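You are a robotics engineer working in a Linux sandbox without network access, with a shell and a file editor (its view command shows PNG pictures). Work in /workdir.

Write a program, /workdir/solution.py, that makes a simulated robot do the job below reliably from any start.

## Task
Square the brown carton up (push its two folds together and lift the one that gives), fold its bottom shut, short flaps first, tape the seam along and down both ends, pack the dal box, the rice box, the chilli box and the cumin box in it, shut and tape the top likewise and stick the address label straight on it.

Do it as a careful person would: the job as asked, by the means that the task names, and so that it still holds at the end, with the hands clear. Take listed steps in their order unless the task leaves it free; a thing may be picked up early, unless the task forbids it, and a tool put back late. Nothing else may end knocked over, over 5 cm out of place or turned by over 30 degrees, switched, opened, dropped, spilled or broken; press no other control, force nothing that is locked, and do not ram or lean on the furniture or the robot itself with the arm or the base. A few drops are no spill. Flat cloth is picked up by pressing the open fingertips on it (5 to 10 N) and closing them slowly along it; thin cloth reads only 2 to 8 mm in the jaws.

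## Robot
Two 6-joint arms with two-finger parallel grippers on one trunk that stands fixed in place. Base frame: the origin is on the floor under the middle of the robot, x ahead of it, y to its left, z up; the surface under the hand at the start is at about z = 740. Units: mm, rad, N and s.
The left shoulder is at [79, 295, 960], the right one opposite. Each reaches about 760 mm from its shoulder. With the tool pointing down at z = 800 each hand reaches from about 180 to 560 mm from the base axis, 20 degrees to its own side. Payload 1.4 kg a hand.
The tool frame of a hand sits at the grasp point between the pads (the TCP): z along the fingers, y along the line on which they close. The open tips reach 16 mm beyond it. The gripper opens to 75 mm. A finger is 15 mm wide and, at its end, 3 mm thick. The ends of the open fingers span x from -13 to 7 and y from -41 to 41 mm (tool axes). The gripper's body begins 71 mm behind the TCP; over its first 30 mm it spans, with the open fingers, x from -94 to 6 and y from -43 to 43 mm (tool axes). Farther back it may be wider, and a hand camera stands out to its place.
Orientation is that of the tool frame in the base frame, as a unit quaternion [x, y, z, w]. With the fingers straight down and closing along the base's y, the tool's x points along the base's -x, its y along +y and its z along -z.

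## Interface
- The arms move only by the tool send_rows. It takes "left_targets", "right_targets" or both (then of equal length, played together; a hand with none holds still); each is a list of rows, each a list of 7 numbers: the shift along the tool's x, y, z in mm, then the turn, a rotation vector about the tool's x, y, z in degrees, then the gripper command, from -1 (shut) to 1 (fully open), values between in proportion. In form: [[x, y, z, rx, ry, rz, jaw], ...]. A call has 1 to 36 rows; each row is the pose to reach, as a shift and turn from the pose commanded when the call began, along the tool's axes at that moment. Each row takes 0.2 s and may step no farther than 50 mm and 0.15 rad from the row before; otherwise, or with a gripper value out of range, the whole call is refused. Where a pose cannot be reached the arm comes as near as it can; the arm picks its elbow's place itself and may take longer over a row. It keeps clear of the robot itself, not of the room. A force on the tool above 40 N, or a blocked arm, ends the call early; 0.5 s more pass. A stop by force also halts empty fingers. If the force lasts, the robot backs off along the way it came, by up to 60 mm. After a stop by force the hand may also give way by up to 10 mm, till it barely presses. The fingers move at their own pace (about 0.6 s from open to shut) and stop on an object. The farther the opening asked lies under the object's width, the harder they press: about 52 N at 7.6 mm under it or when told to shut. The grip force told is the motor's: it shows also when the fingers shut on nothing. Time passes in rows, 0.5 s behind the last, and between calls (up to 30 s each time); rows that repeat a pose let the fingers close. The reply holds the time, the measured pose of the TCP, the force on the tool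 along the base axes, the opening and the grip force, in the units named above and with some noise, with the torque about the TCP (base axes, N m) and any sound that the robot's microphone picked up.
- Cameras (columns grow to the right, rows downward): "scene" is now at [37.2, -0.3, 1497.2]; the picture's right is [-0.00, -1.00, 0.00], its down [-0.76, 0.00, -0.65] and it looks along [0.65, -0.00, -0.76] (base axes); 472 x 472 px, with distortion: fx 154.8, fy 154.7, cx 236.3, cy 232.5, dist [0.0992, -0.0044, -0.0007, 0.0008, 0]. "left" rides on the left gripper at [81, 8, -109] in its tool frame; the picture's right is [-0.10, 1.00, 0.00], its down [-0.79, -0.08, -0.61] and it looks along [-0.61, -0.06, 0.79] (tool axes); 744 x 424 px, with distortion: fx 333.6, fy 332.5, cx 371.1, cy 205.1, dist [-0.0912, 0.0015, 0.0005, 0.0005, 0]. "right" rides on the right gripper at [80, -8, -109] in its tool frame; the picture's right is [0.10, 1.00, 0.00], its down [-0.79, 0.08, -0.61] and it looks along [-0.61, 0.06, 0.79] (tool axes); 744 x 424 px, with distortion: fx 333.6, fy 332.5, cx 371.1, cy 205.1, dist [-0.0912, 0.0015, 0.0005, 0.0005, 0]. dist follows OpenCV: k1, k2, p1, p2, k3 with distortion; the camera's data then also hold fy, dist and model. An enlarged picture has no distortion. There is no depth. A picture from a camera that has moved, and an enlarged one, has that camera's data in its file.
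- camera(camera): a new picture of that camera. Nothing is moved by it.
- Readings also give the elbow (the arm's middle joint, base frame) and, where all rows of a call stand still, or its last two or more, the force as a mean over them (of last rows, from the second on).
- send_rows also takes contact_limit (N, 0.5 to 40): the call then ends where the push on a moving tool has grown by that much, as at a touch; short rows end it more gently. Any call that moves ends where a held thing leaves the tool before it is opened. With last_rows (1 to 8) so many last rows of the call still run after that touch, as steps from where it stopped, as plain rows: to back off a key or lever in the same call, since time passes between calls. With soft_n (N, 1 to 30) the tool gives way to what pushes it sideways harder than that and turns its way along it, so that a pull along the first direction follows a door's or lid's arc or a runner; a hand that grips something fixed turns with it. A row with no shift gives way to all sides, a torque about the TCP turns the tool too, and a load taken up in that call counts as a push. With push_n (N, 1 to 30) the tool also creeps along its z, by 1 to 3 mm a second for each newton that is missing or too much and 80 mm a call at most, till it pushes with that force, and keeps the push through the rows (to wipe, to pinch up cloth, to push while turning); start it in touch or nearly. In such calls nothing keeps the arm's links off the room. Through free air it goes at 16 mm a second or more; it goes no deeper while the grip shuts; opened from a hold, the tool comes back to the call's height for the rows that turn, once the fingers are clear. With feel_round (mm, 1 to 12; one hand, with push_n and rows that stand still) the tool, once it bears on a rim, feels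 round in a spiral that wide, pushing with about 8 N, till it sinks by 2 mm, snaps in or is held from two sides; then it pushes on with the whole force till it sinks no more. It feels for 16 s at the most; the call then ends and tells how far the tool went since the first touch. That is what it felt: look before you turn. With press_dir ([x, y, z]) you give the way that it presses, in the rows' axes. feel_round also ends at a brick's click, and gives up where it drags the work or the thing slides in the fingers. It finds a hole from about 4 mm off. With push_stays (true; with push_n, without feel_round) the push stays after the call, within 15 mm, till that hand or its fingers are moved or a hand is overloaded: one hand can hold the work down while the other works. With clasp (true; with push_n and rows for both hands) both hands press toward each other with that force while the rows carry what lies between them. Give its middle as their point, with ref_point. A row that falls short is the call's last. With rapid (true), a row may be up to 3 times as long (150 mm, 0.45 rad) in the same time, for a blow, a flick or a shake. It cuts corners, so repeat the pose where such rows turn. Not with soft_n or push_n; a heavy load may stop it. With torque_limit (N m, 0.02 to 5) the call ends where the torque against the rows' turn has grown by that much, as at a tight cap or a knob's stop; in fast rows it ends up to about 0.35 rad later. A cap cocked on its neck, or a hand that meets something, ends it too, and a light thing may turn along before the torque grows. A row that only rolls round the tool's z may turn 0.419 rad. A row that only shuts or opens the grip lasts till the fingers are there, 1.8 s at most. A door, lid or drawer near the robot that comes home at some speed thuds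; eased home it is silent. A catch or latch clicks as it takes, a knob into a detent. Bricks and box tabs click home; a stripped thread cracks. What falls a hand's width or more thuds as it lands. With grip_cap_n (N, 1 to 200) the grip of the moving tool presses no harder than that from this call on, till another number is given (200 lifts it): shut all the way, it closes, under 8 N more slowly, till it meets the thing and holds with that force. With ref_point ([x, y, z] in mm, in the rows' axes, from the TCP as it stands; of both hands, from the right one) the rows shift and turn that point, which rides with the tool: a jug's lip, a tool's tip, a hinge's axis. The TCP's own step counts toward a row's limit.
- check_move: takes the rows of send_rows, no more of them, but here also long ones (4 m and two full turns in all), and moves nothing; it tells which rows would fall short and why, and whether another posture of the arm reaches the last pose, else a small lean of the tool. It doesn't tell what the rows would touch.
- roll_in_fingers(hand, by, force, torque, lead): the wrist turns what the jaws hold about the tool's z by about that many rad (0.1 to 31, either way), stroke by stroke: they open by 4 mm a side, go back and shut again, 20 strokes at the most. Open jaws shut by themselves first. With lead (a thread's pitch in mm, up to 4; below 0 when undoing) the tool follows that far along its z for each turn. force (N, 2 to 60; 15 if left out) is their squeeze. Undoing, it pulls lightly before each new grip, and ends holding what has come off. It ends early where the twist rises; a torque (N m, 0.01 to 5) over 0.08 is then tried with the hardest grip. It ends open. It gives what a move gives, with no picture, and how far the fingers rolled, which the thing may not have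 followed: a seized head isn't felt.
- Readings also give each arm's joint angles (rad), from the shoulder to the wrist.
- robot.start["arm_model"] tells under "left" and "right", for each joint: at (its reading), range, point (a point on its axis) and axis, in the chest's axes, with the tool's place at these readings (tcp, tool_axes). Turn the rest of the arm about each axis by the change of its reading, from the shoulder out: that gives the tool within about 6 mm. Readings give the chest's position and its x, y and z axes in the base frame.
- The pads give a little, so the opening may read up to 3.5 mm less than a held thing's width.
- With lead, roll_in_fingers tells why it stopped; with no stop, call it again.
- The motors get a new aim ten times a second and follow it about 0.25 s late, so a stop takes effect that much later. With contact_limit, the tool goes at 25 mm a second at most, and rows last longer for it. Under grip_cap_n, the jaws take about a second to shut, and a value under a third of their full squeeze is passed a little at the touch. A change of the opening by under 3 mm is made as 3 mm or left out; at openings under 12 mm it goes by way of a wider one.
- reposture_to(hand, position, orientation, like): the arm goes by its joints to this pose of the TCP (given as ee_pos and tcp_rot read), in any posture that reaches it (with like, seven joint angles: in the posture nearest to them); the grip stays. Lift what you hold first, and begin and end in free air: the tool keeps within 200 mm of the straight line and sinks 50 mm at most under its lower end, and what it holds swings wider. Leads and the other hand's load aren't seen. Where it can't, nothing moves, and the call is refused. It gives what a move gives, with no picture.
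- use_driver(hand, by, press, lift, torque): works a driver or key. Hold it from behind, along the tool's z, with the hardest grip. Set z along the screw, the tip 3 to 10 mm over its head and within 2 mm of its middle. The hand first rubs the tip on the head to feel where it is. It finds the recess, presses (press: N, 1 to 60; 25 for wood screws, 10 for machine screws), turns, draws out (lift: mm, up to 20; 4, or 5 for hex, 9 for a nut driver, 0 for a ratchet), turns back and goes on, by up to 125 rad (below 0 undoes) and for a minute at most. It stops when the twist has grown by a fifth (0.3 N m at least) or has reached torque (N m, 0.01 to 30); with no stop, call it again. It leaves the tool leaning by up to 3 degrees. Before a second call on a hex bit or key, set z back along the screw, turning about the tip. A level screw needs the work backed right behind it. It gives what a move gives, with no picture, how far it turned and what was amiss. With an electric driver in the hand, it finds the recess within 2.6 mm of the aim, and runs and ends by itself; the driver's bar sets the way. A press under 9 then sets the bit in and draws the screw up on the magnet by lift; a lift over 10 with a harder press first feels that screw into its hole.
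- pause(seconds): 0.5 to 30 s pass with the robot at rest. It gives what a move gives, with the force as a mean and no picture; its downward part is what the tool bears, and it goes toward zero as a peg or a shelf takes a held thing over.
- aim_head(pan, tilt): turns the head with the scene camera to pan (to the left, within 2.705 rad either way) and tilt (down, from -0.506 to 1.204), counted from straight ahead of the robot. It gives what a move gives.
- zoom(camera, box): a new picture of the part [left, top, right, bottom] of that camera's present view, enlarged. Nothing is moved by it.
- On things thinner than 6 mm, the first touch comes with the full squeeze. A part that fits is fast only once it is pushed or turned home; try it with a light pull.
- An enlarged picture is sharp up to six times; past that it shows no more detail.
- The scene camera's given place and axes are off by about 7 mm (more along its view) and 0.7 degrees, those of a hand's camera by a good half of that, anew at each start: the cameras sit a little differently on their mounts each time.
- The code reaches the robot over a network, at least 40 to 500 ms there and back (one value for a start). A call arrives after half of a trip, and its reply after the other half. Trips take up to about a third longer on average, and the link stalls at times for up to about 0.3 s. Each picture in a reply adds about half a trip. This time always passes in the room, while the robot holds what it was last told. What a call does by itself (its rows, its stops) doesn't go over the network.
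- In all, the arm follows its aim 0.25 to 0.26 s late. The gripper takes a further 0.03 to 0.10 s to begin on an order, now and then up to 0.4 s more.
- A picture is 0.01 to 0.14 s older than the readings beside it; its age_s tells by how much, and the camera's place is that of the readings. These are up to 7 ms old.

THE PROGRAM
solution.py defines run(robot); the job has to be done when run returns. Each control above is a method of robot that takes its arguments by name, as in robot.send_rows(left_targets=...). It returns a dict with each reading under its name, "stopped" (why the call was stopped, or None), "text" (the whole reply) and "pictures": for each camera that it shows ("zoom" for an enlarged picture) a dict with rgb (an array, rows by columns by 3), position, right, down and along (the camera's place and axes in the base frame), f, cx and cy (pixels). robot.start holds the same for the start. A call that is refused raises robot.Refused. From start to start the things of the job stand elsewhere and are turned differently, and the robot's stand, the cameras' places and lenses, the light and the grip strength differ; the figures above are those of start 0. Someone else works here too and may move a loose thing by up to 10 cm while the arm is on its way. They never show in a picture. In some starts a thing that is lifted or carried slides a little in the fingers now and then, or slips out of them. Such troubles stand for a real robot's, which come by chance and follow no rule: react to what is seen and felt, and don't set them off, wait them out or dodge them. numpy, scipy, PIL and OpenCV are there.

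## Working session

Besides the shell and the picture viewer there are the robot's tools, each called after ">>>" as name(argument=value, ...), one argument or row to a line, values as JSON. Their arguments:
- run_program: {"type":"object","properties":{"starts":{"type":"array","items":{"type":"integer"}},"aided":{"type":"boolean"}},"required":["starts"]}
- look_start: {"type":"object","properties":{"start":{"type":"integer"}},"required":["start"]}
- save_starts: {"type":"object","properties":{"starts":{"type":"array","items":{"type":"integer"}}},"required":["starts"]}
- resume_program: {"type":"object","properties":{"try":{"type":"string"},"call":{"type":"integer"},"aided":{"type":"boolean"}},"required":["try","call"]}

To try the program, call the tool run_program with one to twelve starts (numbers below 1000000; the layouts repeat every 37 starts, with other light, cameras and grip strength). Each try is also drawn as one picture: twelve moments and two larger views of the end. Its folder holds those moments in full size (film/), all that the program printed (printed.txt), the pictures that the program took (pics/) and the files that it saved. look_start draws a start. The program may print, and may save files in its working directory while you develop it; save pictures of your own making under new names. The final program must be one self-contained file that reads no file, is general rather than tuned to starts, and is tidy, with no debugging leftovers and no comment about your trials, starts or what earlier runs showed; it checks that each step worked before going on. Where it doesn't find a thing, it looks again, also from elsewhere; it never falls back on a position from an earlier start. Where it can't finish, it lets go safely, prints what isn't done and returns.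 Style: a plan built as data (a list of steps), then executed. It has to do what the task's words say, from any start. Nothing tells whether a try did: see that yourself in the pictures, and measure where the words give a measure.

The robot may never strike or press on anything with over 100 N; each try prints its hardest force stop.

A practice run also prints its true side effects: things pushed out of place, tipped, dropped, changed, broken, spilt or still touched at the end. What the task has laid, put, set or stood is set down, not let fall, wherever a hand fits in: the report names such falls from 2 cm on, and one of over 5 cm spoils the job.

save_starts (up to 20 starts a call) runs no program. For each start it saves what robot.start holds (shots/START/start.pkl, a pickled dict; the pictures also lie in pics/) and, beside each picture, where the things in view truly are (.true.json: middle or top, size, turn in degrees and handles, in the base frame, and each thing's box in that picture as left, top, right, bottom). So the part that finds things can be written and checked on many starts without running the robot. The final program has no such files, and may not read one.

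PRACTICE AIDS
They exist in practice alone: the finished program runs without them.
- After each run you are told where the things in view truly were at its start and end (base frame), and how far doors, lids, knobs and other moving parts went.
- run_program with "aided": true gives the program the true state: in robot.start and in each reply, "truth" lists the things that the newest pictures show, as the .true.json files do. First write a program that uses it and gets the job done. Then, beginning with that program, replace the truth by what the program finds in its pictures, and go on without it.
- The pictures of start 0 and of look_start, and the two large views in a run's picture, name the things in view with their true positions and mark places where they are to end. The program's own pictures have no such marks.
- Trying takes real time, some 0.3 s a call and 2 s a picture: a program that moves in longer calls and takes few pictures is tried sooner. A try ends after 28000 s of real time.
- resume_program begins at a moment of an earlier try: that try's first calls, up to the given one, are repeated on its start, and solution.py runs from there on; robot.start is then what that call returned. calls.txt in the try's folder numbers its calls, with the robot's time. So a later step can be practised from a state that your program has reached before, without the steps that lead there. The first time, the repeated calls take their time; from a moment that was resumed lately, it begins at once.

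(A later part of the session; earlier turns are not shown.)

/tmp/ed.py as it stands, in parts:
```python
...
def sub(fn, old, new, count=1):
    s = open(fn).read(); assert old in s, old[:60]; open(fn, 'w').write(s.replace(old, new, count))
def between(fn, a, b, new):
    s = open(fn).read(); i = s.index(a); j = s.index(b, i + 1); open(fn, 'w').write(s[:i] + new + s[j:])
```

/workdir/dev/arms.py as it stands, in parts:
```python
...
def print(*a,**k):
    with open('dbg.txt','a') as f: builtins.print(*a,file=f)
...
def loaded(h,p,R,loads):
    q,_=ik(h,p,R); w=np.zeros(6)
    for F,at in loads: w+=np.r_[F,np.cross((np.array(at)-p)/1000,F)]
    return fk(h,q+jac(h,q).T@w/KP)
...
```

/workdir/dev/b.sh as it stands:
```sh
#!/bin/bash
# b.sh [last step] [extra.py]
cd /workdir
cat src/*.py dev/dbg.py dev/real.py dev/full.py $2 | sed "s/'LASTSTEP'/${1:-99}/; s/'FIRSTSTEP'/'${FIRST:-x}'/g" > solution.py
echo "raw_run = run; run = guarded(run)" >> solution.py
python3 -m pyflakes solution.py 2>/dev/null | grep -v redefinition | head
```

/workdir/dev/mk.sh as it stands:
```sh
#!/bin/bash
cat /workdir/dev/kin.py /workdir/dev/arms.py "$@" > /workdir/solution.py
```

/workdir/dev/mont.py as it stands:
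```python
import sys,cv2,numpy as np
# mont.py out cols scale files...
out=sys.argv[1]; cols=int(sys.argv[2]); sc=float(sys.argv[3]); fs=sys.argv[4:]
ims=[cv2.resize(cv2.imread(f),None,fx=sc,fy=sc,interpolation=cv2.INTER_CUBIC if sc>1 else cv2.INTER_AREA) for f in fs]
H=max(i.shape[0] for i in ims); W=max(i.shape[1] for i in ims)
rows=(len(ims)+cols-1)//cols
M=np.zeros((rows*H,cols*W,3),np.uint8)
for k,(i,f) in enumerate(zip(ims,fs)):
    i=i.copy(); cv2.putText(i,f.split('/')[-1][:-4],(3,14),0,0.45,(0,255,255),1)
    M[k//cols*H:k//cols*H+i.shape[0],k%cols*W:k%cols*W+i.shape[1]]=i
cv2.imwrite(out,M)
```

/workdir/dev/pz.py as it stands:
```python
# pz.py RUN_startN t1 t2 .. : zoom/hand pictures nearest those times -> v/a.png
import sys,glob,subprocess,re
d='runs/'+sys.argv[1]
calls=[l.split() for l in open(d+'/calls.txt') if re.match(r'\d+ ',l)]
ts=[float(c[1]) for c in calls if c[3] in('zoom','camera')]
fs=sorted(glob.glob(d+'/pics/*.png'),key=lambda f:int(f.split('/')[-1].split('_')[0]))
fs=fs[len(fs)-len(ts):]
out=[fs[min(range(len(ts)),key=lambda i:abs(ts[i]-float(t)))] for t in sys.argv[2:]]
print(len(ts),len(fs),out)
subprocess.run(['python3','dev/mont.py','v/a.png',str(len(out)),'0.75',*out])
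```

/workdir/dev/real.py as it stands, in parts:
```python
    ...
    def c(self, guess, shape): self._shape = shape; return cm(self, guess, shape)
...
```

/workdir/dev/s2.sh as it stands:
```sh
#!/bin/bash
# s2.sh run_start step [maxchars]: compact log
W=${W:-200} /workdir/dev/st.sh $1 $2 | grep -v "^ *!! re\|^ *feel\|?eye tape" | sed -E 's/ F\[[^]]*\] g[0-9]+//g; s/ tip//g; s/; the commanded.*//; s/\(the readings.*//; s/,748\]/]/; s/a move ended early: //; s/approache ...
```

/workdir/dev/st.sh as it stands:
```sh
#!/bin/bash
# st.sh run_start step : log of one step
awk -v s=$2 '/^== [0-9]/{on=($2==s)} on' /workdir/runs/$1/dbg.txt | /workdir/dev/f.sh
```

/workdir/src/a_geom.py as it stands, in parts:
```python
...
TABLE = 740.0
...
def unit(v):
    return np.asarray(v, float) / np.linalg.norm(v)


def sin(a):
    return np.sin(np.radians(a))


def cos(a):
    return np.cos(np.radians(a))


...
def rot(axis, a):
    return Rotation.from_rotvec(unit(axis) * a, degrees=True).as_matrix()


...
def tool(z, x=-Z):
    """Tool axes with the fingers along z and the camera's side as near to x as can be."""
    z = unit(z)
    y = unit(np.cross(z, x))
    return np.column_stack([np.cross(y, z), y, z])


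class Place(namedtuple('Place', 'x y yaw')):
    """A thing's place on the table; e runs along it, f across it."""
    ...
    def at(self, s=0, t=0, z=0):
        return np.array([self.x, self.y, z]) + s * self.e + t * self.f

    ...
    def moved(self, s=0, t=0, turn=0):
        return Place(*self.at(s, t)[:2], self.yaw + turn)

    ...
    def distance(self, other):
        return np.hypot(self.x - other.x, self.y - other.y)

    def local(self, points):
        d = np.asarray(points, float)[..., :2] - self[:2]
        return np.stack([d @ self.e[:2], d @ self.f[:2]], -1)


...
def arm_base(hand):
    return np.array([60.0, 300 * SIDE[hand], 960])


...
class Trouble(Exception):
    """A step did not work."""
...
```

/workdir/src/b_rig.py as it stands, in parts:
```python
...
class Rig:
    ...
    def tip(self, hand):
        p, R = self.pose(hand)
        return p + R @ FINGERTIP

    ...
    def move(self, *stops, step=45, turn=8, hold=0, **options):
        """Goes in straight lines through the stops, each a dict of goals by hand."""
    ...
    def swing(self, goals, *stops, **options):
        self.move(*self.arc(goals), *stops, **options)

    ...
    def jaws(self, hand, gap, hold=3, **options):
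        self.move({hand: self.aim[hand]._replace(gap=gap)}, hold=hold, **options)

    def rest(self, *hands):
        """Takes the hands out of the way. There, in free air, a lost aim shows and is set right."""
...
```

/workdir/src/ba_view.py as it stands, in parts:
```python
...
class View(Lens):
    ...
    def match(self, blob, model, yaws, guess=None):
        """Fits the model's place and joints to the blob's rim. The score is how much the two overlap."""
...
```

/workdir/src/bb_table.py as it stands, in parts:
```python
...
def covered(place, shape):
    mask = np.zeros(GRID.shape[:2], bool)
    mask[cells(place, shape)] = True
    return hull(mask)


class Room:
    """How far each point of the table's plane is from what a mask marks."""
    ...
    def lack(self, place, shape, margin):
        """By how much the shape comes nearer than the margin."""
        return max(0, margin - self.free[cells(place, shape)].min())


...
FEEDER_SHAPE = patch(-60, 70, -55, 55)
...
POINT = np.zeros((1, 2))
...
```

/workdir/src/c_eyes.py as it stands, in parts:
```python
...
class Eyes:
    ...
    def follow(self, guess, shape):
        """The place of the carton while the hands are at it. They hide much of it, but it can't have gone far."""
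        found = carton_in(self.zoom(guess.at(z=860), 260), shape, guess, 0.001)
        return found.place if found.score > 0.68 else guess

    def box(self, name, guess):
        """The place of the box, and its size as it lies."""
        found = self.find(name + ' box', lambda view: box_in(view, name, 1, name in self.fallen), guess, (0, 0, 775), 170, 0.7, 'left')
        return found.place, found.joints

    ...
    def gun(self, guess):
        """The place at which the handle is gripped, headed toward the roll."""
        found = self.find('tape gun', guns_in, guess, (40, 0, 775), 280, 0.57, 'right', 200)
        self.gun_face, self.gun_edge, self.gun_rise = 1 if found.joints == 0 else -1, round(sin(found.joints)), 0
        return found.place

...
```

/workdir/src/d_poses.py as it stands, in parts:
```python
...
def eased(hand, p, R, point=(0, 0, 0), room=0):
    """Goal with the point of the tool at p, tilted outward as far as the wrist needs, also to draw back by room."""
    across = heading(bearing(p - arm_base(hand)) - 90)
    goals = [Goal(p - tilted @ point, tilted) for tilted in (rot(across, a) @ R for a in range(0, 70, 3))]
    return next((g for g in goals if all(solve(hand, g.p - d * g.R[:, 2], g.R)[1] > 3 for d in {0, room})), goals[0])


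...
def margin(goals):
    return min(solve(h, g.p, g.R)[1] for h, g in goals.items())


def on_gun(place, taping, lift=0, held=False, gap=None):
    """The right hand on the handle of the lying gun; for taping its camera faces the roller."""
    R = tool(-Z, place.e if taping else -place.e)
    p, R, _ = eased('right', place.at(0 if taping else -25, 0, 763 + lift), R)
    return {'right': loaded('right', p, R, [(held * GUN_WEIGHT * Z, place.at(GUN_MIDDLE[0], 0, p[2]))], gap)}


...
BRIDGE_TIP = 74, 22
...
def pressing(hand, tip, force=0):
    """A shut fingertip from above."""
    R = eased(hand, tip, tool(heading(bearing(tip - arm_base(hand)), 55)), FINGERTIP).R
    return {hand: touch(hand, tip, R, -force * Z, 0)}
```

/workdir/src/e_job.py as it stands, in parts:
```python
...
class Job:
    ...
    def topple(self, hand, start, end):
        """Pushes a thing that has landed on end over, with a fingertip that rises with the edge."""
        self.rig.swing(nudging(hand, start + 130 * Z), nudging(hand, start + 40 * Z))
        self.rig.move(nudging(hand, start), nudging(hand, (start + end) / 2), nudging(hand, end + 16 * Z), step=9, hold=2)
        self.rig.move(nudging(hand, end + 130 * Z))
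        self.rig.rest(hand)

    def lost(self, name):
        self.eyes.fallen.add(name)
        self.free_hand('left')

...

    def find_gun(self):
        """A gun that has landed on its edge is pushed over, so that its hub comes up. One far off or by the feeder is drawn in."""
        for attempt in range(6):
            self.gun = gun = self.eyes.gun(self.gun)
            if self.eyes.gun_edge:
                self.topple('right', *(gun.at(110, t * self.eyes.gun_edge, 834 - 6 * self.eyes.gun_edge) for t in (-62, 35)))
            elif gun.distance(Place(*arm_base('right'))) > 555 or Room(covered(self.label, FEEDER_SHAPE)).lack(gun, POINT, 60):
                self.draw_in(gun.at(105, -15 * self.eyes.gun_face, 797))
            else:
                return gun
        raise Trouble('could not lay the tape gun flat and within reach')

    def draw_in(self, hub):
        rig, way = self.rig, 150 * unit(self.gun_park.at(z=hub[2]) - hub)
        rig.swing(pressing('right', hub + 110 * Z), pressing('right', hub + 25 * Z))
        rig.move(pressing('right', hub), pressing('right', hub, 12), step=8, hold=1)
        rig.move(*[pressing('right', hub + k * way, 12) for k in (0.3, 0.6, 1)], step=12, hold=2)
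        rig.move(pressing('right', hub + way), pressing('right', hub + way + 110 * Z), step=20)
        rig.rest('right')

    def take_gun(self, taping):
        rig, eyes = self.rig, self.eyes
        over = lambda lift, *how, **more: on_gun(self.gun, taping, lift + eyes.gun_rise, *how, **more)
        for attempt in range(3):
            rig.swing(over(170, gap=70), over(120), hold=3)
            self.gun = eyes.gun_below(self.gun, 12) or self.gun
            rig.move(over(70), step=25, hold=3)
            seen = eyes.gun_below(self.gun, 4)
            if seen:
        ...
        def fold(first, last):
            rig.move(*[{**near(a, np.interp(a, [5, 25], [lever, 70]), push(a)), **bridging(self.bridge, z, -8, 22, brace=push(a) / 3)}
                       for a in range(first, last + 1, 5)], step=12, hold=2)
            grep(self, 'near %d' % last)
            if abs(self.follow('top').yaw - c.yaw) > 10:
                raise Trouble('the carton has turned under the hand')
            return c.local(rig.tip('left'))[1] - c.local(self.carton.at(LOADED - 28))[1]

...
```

```bash
cd /workdir && dev/s2.sh 111_start48 18 3200
```

```text
== 18 fold the long flaps of the top call 0 t=1257;near 10 t=1268 l[334 65 899] e[-32 -13 -25] | r[431 100 819] e[66 52 100] i:([422,33],88) ltf:101.4 rtf:106.9 ftf:12.6;near 55 t=1274 l[356 62 882] e[-30 -24 19] | r[431 100 819] e[69 52 100] i:([422,33],88) ltf:101.3 rtf:106.9 ftf:45.6;drawn t=1302 l[362 63 893] e[-18 -5 -7] | r[437 -116 950] e[0 1 -1] i:([438,34],88) ltf:82.1 ftf:30;long t=1320 l[393 57 855] e[40 -44 66] | r[548 56 892] e[15 -21 4] i:([454,31],89) btf:4;>> Trouble: the near long flap did not fold; ## 1340 left hand out of reach, : row 4 (row 4: joint 3 at its end (1 is at the shoulder); short by 13 mm and 0 rad);clasped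 t=1360 l[454 156 815] e[8 19 0] | r[460 -83 822] e[8 -16 6] i:([459,35],91) ltf:85.6 ftf:49.3;rolled t=1364 l[425 134 816] e[13 16 -7] | r[419 -106 822] e[8 -12 -1] i:([423,13],88) ltf:85.6 ftf:49.3;down t=1365 l[425 134 815] e[13 16 6] | r[419 -106 821] e[7 -12 12] i:([423,13],88) ltf:85.6 ftf:49.3;spread t=1391 l[291 42 895] e[-2 0 -1] | r[548 -15 921] e[-7 3 0] i:([452,12],101) ltf:85.6 ftf:49.5 btf:-3.7;clasped t=1414 l[428 125 817] e[1 10 1] | r[479 -112 847] e[22 -24 30] i:([453,4],100) ltf:85.6 ftf:49.4;rolled t=1418 l[418 130 817] e[6 11 -7] | r[430 -111 834] e[18 -17 11] i:([424,8],92) ltf:85.6 ftf:49.3;down t=1419 l[417 130 815] e[6 11 6] | r[428 -111 827] e[17 -17 18] i:([424,8],92) ltf:85.6 ftf:49.2;span 170 t=1441 l[396 90 888] e[5 4 2] | r[407 -79 894] e[11 -5 8] i:([401,33],101) ltf:86.9 ftf:59.7;short t=1457 l[401 64 836] e[13 -13 22] | r[419 -50 847] e[26 16 32] i:([396,36],102) rtf:106.6;between t=1469 l[404 65 837] e[16 -13 22] | r[440 12 854] e[1 0 3] i:([394,36],102) rtf:106.6 ftf:85.6;slid t=1472 l[404 65 837] e[16 -12 22] | r[436 76 852] e[-1 -2 0] i:([394,36],102) rtf:106.6 ftf:85.5;bridge t=1479 l[405 66 837] e[17 -12 23] | r[433 72 809] e[48 44 82] i:([394,36],102) ltf:111.3 rtf:106.6 ftf:84.5; ## 1490 left hand out of reach, : row 12 (row 12: the arm would meet the robot's body; short by 13 mm and 0.07 rad); ## 1492 left hand out of reach, : row 5 (row 5: the arm would meet the robot's body; short by 20 mm and 0 rad); ## 1493 left hand out of reach, : row 1 (row 1: the arm would meet the robot's body; short by 12 mm and 0.087 rad);near 10 t=1493 l[262 11 892] e[-62 -54 -18] | r[434 72 810] e[63 45 83] i:([394,36],102) ltf:111.3 rtf:104.9 ftf:53.3;near 55 t=1500 l[285 35 836] e[-60 -54 -20] | r[432 72 809] e[65 44 83] i:([394,36],102) ltf:111.3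 rtf:104.9 ftf:53.3; follow kept the guess;drawn t=1527 l[277 4 871] e[-65 -55 -25] | r[452 -144 955] e[1 -1 4] i:([399,37],104) ltf:85.9 ftf:51.7;long t=1544 l[247 61 781] e[-58 -42 -8] | r[485 104 898] e[6 -1 9] i:([385,53],108) ltf:85.9 ftf:51.5; ## 1547 left hand out of reach, : row 10 (row 10: the arm would meet the robot's body; short by 13 mm and 0.052 rad);>> Trouble: the near long flap did not fold; ## 1552 right hand out of reach, : row 4 (row 4: the arm is stretched; short by 8 mm and 0 rad);clasped t=1587 l[346 169 815] e[-2 9 1] | r[424 -64 818] e[19 -17 3] i:([386,48],108) ltf:85.9 ftf:51.4;rolled t=1590 l[422 134 816] e[9 15 -7] | r[417 -106 818] e[5 -12 -5] i:([421,13],88) ltf:85.9 ftf:51.3;down t=1592 l[421 134 814] e[9 16 5] 
```

```bash
cd /workdir && python3 - <<'E'
import re,glob,numpy as np
for d in sorted(glob.glob('runs/109_*')+glob.glob('runs/10[5-8]_*')):
    o=[];seen=set()
    for l in open(d+'/dbg.txt'):
        m=re.match(r'(between|slid|bridge|near 5\d|near 4\d) t=',l)
        if not m or m[1] in seen: continue
        seen.add(m[1])
        r=re.search(r'r tip\[\s*(-?\d+)\s+(-?\d+)\s+(-?\d+)\] e\[\s*(-?\d+)',l); c=re.search(r'i:\(\[(-?\d+),(-?\d+),\d+\],(-?\d+)',l)
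        if not(r and c): continue
        x,y,z,ex=map(int,r.groups()); cx,cy,yaw=map(int,c.groups()); yaw=np.radians(yaw%180)
        s=(x-cx)*np.cos(yaw)+(y-cy)*np.sin(yaw); t=(x-cx)*np.sin(yaw)-(y-cy)*np.cos(yaw)
        g=lambda k:(re.search(k+r':(-?[\d.]+)',l) or [0,'.'])[1]
        o.append('%s %d,%d,%d'%(m[1][:2],s,t,z-845)+(' ftf %s btf %s'%(g('ftf'),g('btf')) if 'near' in m[1] else ' ex%d'%ex if m[1]=='slid' else ''))
    if len(o)>3: print(d[5:8],d[14:],' | '.join(o))
E
```

```text
105 37 be 9,22,13 | sl 69,18,8 ex1 | br 71,13,-24 | ne 70,11,-26 ftf 43.4 btf .
105 38 be 8,19,17 | sl 66,20,11 ex5 | br 70,13,-27 | ne 70,11,-27 ftf 41.9 btf .
105 39 be 8,22,16 | sl 67,22,11 ex4 | br 72,17,-22 | ne 72,14,-25 ftf 37.7 btf .
105 40 be 7,22,15 | sl 67,22,10 ex2 | br 69,16,-23 | ne 69,14,-25 ftf 43.8 btf .
105 42 be 10,16,14 | sl 69,16,8 ex3 | br 71,12,-23 | ne 70,10,-25 ftf 36.2 btf .
105 43 be 7,19,16 | sl 66,18,12 ex2 | br 69,14,-24 | ne 67,11,-26 ftf 44.4 btf .
105 45 be 11,18,17 | sl 70,14,10 ex0 | br 74,8,-16 | ne 75,7,-17 ftf 36.2 btf .
105 60 be 9,18,15 | sl 69,16,11 ex1 | br 74,13,-21 | ne 72,10,-23 ftf 33 btf .
109 46 be 4,19,16 | sl 65,17,11 ex2 | br 66,12,-28 | ne 65,9,-30 ftf 47.1 btf .
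109 47 be 6,21,16 | sl 66,20,11 ex3 | br 67,16,-17 | ne 66,13,-19 ftf 46.1 btf .
109 48 be 6,14,15 | sl 67,13,10 ex2 | br 67,8,-25 | ne 66,9,-27 ftf 45.5 btf .
109 49 be 5,17,16 | sl 66,17,11 ex3 | br 67,12,-20 | ne 66,10,-21 ftf 45.4 btf .
109 50 be 6,14,13 | sl 66,12,8 ex1 | br 68,6,-21 | ne 68,4,-22 ftf 48.2 btf .
109 51 be 7,16,15 | sl 68,17,11 ex2 | br 68,11,-23 | ne 68,10,-24 ftf 48.6 btf .
109 52 be 9,18,15 | sl 70,17,10 ex3 | br 71,11,-20 | ne 72,10,-21 ftf 47 btf .
109 75 be 11,21,17 | sl 68,20,10 ex3 | br 71,14,-27 | ne 71,12,-29 ftf 44.4 btf .
109 79 be 9,17,17 | sl 68,16,11 ex3 | br 71,12,-22 | ne 70,11,-23 ftf 44.1 btf .
109 99 be 8,22,18 | sl 69,18,11 ex1 | br 71,14,-16 | ne 72,12,-17 ftf 51.2 btf .
```

```bash
cd /workdir && cat > /tmp/e2.py <<'E'
exec(open('dev/ed.py').read())
J='src/e_job.py'
between(J,"    def topple(self","    def lost(self",'''    def drag(self, hand, top, way, force):
        """Draws a thing along with a fingertip on its top. One that stands on end falls over."""
        rig = self.rig
        rig.swing(pressing(hand, top + 110 * Z), pressing(hand, top + 25 * Z))
        rig.move(pressing(hand, top), pressing(hand, top, force), step=8, hold=1)
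        rig.move(*[pressing(hand, top + k * way, force) for k in (0.3, 0.6, 1)], step=12, hold=2)
        rig.move(pressing(hand, top + way), pressing(hand, top + way + 110 * Z), step=20)
        rig.rest(hand)

''')
E
cat dev/ed.py; grep -n "topple\|draw_in" src/*.py
```

```text
import re
def sub(fn, old, new, count=1):
    s = open(fn).read(); assert old in s, old[:60]; open(fn, 'w').write(s.replace(old, new, count))
def between(fn, a, b, new):
    s = open(fn).read(); i = s.index(a); j = s.index(b, i + 1); open(fn, 'w').write(s[:i] + new + s[j:])
src/e_job.py:148:    def topple(self, hand, start, end):
src/e_job.py:166:            self.topple('left', at.at(-65 * way, 0, TABLE + box.height - 12), at.at(35 * way, 0, TABLE + box.height - 12))
src/e_job.py:268:                self.topple('right', *(gun.at(110, t * self.eyes.gun_edge, 834 - 6 * self.eyes.gun_edge) for t in (-62, 35)))
src/e_job.py:270:                self.draw_in(gun.at(105, -15 * self.eyes.gun_face, 797))
src/e_job.py:275:    def draw_in(self, hub):
```

```bash
cd /workdir && cat >> /tmp/e2.py <<'E'
between(J,"    def draw_in(self","    def take_gun(self","")
sub(J,"self.topple('left', at.at(-65 * way, 0, TABLE + box.height - 12), at.at(35 * way, 0, TABLE + box.height - 12))","self.drag('left', at.at(5 * way, 0, TABLE + box.height), 80 * way * at.e, 3.5)")
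sub(J,"self.topple('right', *(gun.at(110, t * self.eyes.gun_edge, 834 - 6 * self.eyes.gun_edge) for t in (-62, 35)))","self.drag('right', gun.at(97, -4 * edge, 856 - 8 * edge), 90 * edge * gun.f, 4)")
sub(J,'''            if self.eyes.gun_edge:
''','''            edge = self.eyes.gun_edge
            if edge:
''')
sub(J,"self.draw_in(gun.at(105, -15 * self.eyes.gun_face, 797))","self.drag('right', gun.at(105, -15 * self.eyes.gun_face, 797), 150 * unit(self.gun_park.at() - gun.at(105)), 12)")
sub(J,"is pushed over, so that","is pulled over, so that")
sub(J,"        self.bridge = c = c.moved(np.clip(BRIDGE_TIP[0] - c.local(rig.tip('right'))[0], 0, 15))\n","        self.bridge = c = c.moved(*np.clip(BRIDGE_TIP - c.local(rig.tip('right')) + [0, 4], 0, [15, 12]))\n")
sub(J,"fold(15, 55)","fold(15, 60)")
sub(J,"        if self.follow(side).local(reached)[1] < -62:\n","        if self.follow(side).local(reached)[1] < -76 or reached[2] > z + 35:\n")
E
python3 /tmp/e2.py; grep -n "def local" -A3 src/a_geom.py; grep -h "^long t" runs/10[4-9]*/dbg.txt | python3 -c "
import sys,re
z=[int(re.search(r'l tip\[\s*(-?\d+)\s+(-?\d+)\s+(-?\d+)',l)[3]) for l in sys.stdin]
print(sorted(v-929 if v>905 else v-845 for v in z))"; FIRST=3 dev/b.sh -1
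```

```text
82:    def local(self, points):
83-        d = np.asarray(points, float)[..., :2] - self[:2]
84-        return np.stack([d @ self.e[:2], d @ self.f[:2]], -1)
85-
[-36, -27, -14, -13, -8, -8, -8, -8, -6, -4, -4, -4, -3, -3, -2, -2, -2, -2, -1, -1, 0, 0, 0, 0, 0, 1, 1, 1, 1, 1, 1, 1, 2, 2, 2, 3, 3, 3, 3, 7, 7, 7, 7, 7, 8, 8, 8, 8, 9, 9, 10, 11, 14, 15, 17, 18]
```

>>> resume_program(
  try="109_start44",
  call=134,
  aided=true,
)

```text
start 44: the program ran to its end; ended at 384 s after 49 calls; force stops 0; side effects: none; picture: runs/112_start44/film.png
truly, at the start (base frame, mm): brown carton middle [455.0, 3.0, 742.0], turned -85.0 degrees; dal box middle [325.0, 212.0, 773.0], turned 136.0 degrees; brown carton inside top [411.0, -1.0, 828.0], turned -85.0 degrees; rice box middle [560.0, 304.0, 773.0], turned 102.0 degrees; chilli box middle [635.0, 34.0, 770.0], turned -93.0 degrees; cumin box middle [468.0, 210.0, 770.0], turned 0.0 degrees; address label middle [659.0, -411.0, 815.0], turned -89.0 degrees; brown carton back bottom flap middle [378.0, -175.0, 752.0], turned to 0.0 degrees (shut 90.0, open 0.0); brown carton front bottom flap middle [362.0, -6.0, 742.0], turned to 0.0 degrees (shut 90.0, open 0.0); brown carton left bottom flap middle [362.0, 30.0, 749.0], turned to 0.0 degrees (shut 90.0, open 0.0); brown carton back wall middle [471.0, -166.0, 752.0], turned to 178.0 degrees (shut 90.0, open 0.0); brown carton left wall middle [452.0, 38.0, 749.0], turned to 2.0 degrees (shut 90.0, open 0.0); brown carton back top flap middle [565.0, -157.0, 752.0], turned to 0.0 degrees (shut 90.0, open 0.0); brown carton front top flap middle [549.0, 12.0, 742.0], turned to 0.0 degrees (shut 90.0, open 0.0); brown carton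 left top flap middle [541.0, 47.0, 749.0], turned to 0.0 degrees (shut 90.0, open 0.0)
truly, at the end (base frame, mm): dal box middle [595.0, 384.0, 773.0], turned 92.0 degrees; rice box middle [378.0, 423.0, 773.0], turned 1.0 degrees; chilli box middle [503.0, 420.0, 770.0], turned 180.0 degrees; cumin box middle [281.0, 406.0, 770.0], turned -88.0 degrees; address label middle [659.0, -411.0, 815.0], turned -89.0 degrees; red tape gun middle [351.0, -559.0, 769.0], turned -117.0 degrees
truly, parts that move: brown carton back bottom flap turns from 90 (shut) to 0 (open) degrees: 0 at the start, 0 to 0 on the way, 0 at the end; brown carton front bottom flap turns from 90 (shut) to 0 (open) degrees: 0 at the start, 0 to 0 on the way, 0 at the end; brown carton left bottom flap turns from 90 (shut) to 0 (open) degrees: 0 at the start, 0 to 0 on the way, -0 at the end; brown carton back wall turns from 90 (shut) to 0 (open) degrees: 178 at the start, 86.5 to 178 on the way, 86.8 at the end; brown carton left wall turns from 90 (shut) to 0 (open) degrees: 2 at the start, 2 to 2 on the way, 2 at the end; brown carton back top flap turns from 90 (shut) to 0 (open) degrees: 0 at the start, 0 to 0 on the way, 0 at the end; brown carton front top flap turns from 90 (shut) to 0 (open) degrees: 0 at the start, 0 to 0 on the way, 0 at the end; brown carton left top flap turns from 90 (shut) to 0 (open) degrees: 0 at the start, 0 to 0 on the way, 0 at the end
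```

```bash
cd /workdir && dev/s2.sh 112_start44 3 600; grep gun runs/112_start44/err.txt | cut -c1-90; python3 dev/pz.py 112_start44 267 283 298 313 | tail -1
```

```text
== 3 lay the tape gun ready call 0 t=267; moved tape gun [387 -523 12] [346 -456 -47]; moved tape gun [346 -456 -47] [380 -428 337]; moved tape gun [380 -428 337] [404 -393 360]; moved tape gun [404 -393 360] [410 -347 23]; moved tape gun [410 -347 23] [398 -304 48]; moved tape gun [398 -304 48] [350 -269 58];== END t=383;

267 tape gun None 0.75 -90 [ 346. -456.  -47.] [ 7. 16. -2.]
283 tape gun None 0.83 -90 [ 380. -428.  337.] [ 5. 18. -1.]
298 tape gun None 0.82 -90 [ 404. -393.  360.] [ 6. 19. -0.]
314 tape gun None 0.83 -90 [ 410. -347.   23.] [ 4. 19. -1.]
330 tape gun None 0.84 -90 [ 398. -304.   48.] [ 4. 20. -1.]
347 tape gun None 0.90 0 [ 350. -269.   58.] None
353 tape gun None hand12 rise 0 [ 346. -270.   61.] [-3.  0.  3.]
356 tape gun None hand4 rise 0 [ 345. -269.   61.] [-3. -1.  3.]
381 tape gun None 0.90 0 [ 365. -502.  242.] [-2. -3. -1.]Traceback (most recent call last):
  File "/workdir/dev/pz.py", line 8, in <module>
    out=[fs[min(range(len(ts)),key=lambda i:abs(ts[i]-float(t)))] for t in sys.argv[2:]]
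         ~~^^^^^^^^^^^^^^^^^^^^^^^^^^^^^^^^^^^^^^^^^^^^^^^^^^^^^^
IndexError: list index out of range
```

View /workdir/v/a.png

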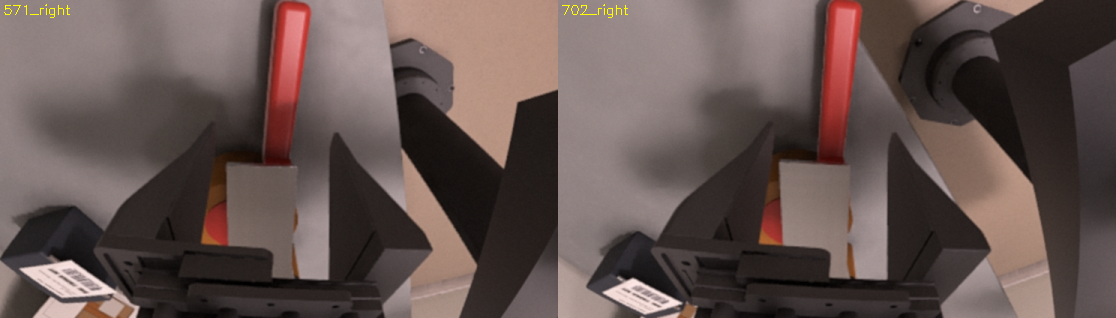

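```bash
cd /workdir && cat > /tmp/e3.py <<'E'
exec(open('dev/ed.py').read())
J='src/e_job.py'
between(J,"    def find_gun(self","    def take_gun(self",'''    def find_gun(self):
        """A gun that has landed far off or by the feeder is drawn in. One on its edge is laid flat."""
        for attempt in range(6):
            self.gun = gun = self.eyes.gun(self.gun)
            edge, feeder = self.eyes.gun_edge, Room(covered(self.label, FEEDER_SHAPE))
            if gun.distance(Place(*arm_base('right'))) > 555 or feeder.lack(gun, POINT, 60):
                top = gun.at(97, 0, 856 - 8 * edge) if edge else gun.at(105, -15 * self.eyes.gun_face, 797)
                self.drag('right', top, 150 * unit(self.gun_park.at(z=top[2]) - top), 5 if edge else 12)
            elif edge:
                self.tip_gun(42 * edge)
            else:
                return gun
        raise Trouble('could not lay the tape gun flat and within reach')

    def tip_gun(self, angle):
        """Takes the end of the handle and leans the gun over, so that its hub comes up."""
        rig = self.rig
        on = lambda taping, *how, **more: on_gun(self.gun.moved(-55 if taping else -30), taping, *how, **more)
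        taping = max((True, False), key=lambda way: min(margin(on(way)), margin(on(way, 15, lean=angle))))
        rig.swing(on(taping, 170, gap=75), on(taping, 50))
        rig.move(on(taping), step=15, hold=2)
        rig.jaws('right', 0, grip_cap_n=200)
        rig.move(on(taping, 15, lean=angle), turn=5, hold=1)
        rig.jaws('right', 75)
        rig.move(on(taping, 70, lean=angle / 2), on(taping, 170), step=20)
        rig.rest('right')

''')
sub('src/d_poses.py','''def on_gun(place, taping, lift=0, held=False, gap=None):''','''def on_gun(place, taping, lift=0, held=False, gap=None, lean=0):''')
sub('src/d_poses.py','''    R = tool(-Z, place.e if taping else -place.e)
    p, R, _ = eased('right', place.at(0 if taping else -25, 0, 763 + lift), R)
    return {'right': loaded('right', p, R, [''','''    p, R, _ = eased('right', place.at(0 if taping else -25, 0, 763 + lift), tool(-Z, place.e if taping else -place.e))
    return {'right': loaded('right', p, rot(place.e, lean) @ R, [''')
E
python3 /tmp/e3.py; python3 - <<'E'
exec(open('/workdir/dev/cal.py').read())
for P in (Place(346,-456,-47),Place(380,-428,20),Place(420,-500,110),Place(520,-450,200),Place(300,-500,245),Place(560,-520,60),Place(300,-400,150)):
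  print(P,[[round(min(margin(on_gun(P.moved(-55 if t else -30),t)),margin(on_gun(P.moved(-55 if t else -30),t,15,lean=a)))) for t in (True,False)] for a in (-42,42)])
E
FIRST=3 dev/b.sh -1
```

```text
Place(x=346, y=-456, yaw=-47) [[1, 26], [1, 46]]
Place(x=380, y=-428, yaw=20) [[1, 33], [1, 7]]
Place(x=420, y=-500, yaw=110) [[22, 1], [0, 0]]
Place(x=520, y=-450, yaw=200) [[0, 0], [4, 1]]
Place(x=300, y=-500, yaw=245) [[2, 1], [9, 11]]
Place(x=560, y=-520, yaw=60) [[8, 7], [0, 0]]
Place(x=300, y=-400, yaw=150) [[46, 1], [34, 1]]
```

>>> resume_program(
  try="109_start44",
  call=134,
  aided=false,
)

```text
start 44: the program ran to its end; ended at 315 s after 26 calls; force stops 0; side effects: none; picture: runs/113_start44/film.png
truly, at the start (base frame, mm): brown carton middle [455.0, 3.0, 742.0], turned -85.0 degrees; dal box middle [325.0, 212.0, 773.0], turned 136.0 degrees; brown carton inside top [411.0, -1.0, 828.0], turned -85.0 degrees; rice box middle [560.0, 304.0, 773.0], turned 102.0 degrees; chilli box middle [635.0, 34.0, 770.0], turned -93.0 degrees; cumin box middle [468.0, 210.0, 770.0], turned 0.0 degrees; address label middle [659.0, -411.0, 815.0], turned -89.0 degrees; brown carton back bottom flap middle [378.0, -175.0, 752.0], turned to 0.0 degrees (shut 90.0, open 0.0); brown carton front bottom flap middle [362.0, -6.0, 742.0], turned to 0.0 degrees (shut 90.0, open 0.0); brown carton left bottom flap middle [362.0, 30.0, 749.0], turned to 0.0 degrees (shut 90.0, open 0.0); brown carton back wall middle [471.0, -166.0, 752.0], turned to 178.0 degrees (shut 90.0, open 0.0); brown carton left wall middle [452.0, 38.0, 749.0], turned to 2.0 degrees (shut 90.0, open 0.0); brown carton back top flap middle [565.0, -157.0,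 752.0], turned to 0.0 degrees (shut 90.0, open 0.0); brown carton front top flap middle [549.0, 12.0, 742.0], turned to 0.0 degrees (shut 90.0, open 0.0); brown carton left top flap middle [541.0, 47.0, 749.0], turned to 0.0 degrees (shut 90.0, open 0.0)
truly, at the end (base frame, mm): dal box middle [595.0, 384.0, 773.0], turned 92.0 degrees; rice box middle [378.0, 423.0, 773.0], turned 1.0 degrees; chilli box middle [503.0, 420.0, 770.0], turned 180.0 degrees; cumin box middle [281.0, 406.0, 770.0], turned -88.0 degrees; address label middle [659.0, -411.0, 815.0], turned -89.0 degrees; red tape gun middle [351.0, -553.0, 769.0], turned -117.0 degrees
truly, parts that move: brown carton back bottom flap turns from 90 (shut) to 0 (open) degrees: 0 at the start, 0 to 0 on the way, 0 at the end; brown carton front bottom flap turns from 90 (shut) to 0 (open) degrees: 0 at the start, 0 to 0 on the way, 0 at the end; brown carton left bottom flap turns from 90 (shut) to 0 (open) degrees: 0 at the start, 0 to 0 on the way, 0 at the end; brown carton back wall turns from 90 (shut) to 0 (open) degrees: 178 at the start, 178 to 178 on the way, 178 at the end; brown carton left wall turns from 90 (shut) to 0 (open) degrees: 2 at the start, 2 to 2 on the way, 2 at the end; brown carton back top flap turns from 90 (shut) to 0 (open) degrees: 0 at the start, 0 to 0 on the way, 0 at the end; brown carton front top flap turns from 90 (shut) to 0 (open) degrees: 0 at the start, 0 to 0 on the way, 0 at the end; brown carton left top flap turns from 90 (shut) to 0 (open) degrees: 0 at the start, 0 to 0 on the way, 0 at the end
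```

```bash
cd /workdir && python3 - <<'E'
exec(open('dev/ed.py').read())
sub('src/e_job.py',"> 555 or feeder.lack(gun, POINT, 60):","> 555 or feeder.lack(gun, POINT, 60) or edge and attempt == 2:")
E
cat > dev/fin.py <<'E'
# builds the final solution.py from src/ without the development calls
import re,glob
s=''.join(open(f).read() for f in sorted(glob.glob('/workdir/src/*.py')))
s=re.sub(r'(?m)^ *(grep|record|log)\(.*\n','',s)
open('/workdir/solution.py','w').write(s)
E
python3 dev/fin.py; python3 -m pyflakes solution.py; python3 -c "import ast;ast.parse(open('solution.py').read())"; wc solution.py; dev/b.sh; cp -r src src_bak10
```

```text
 1865 11778 92441 solution.py
python3.13: No module named pyflakes
```

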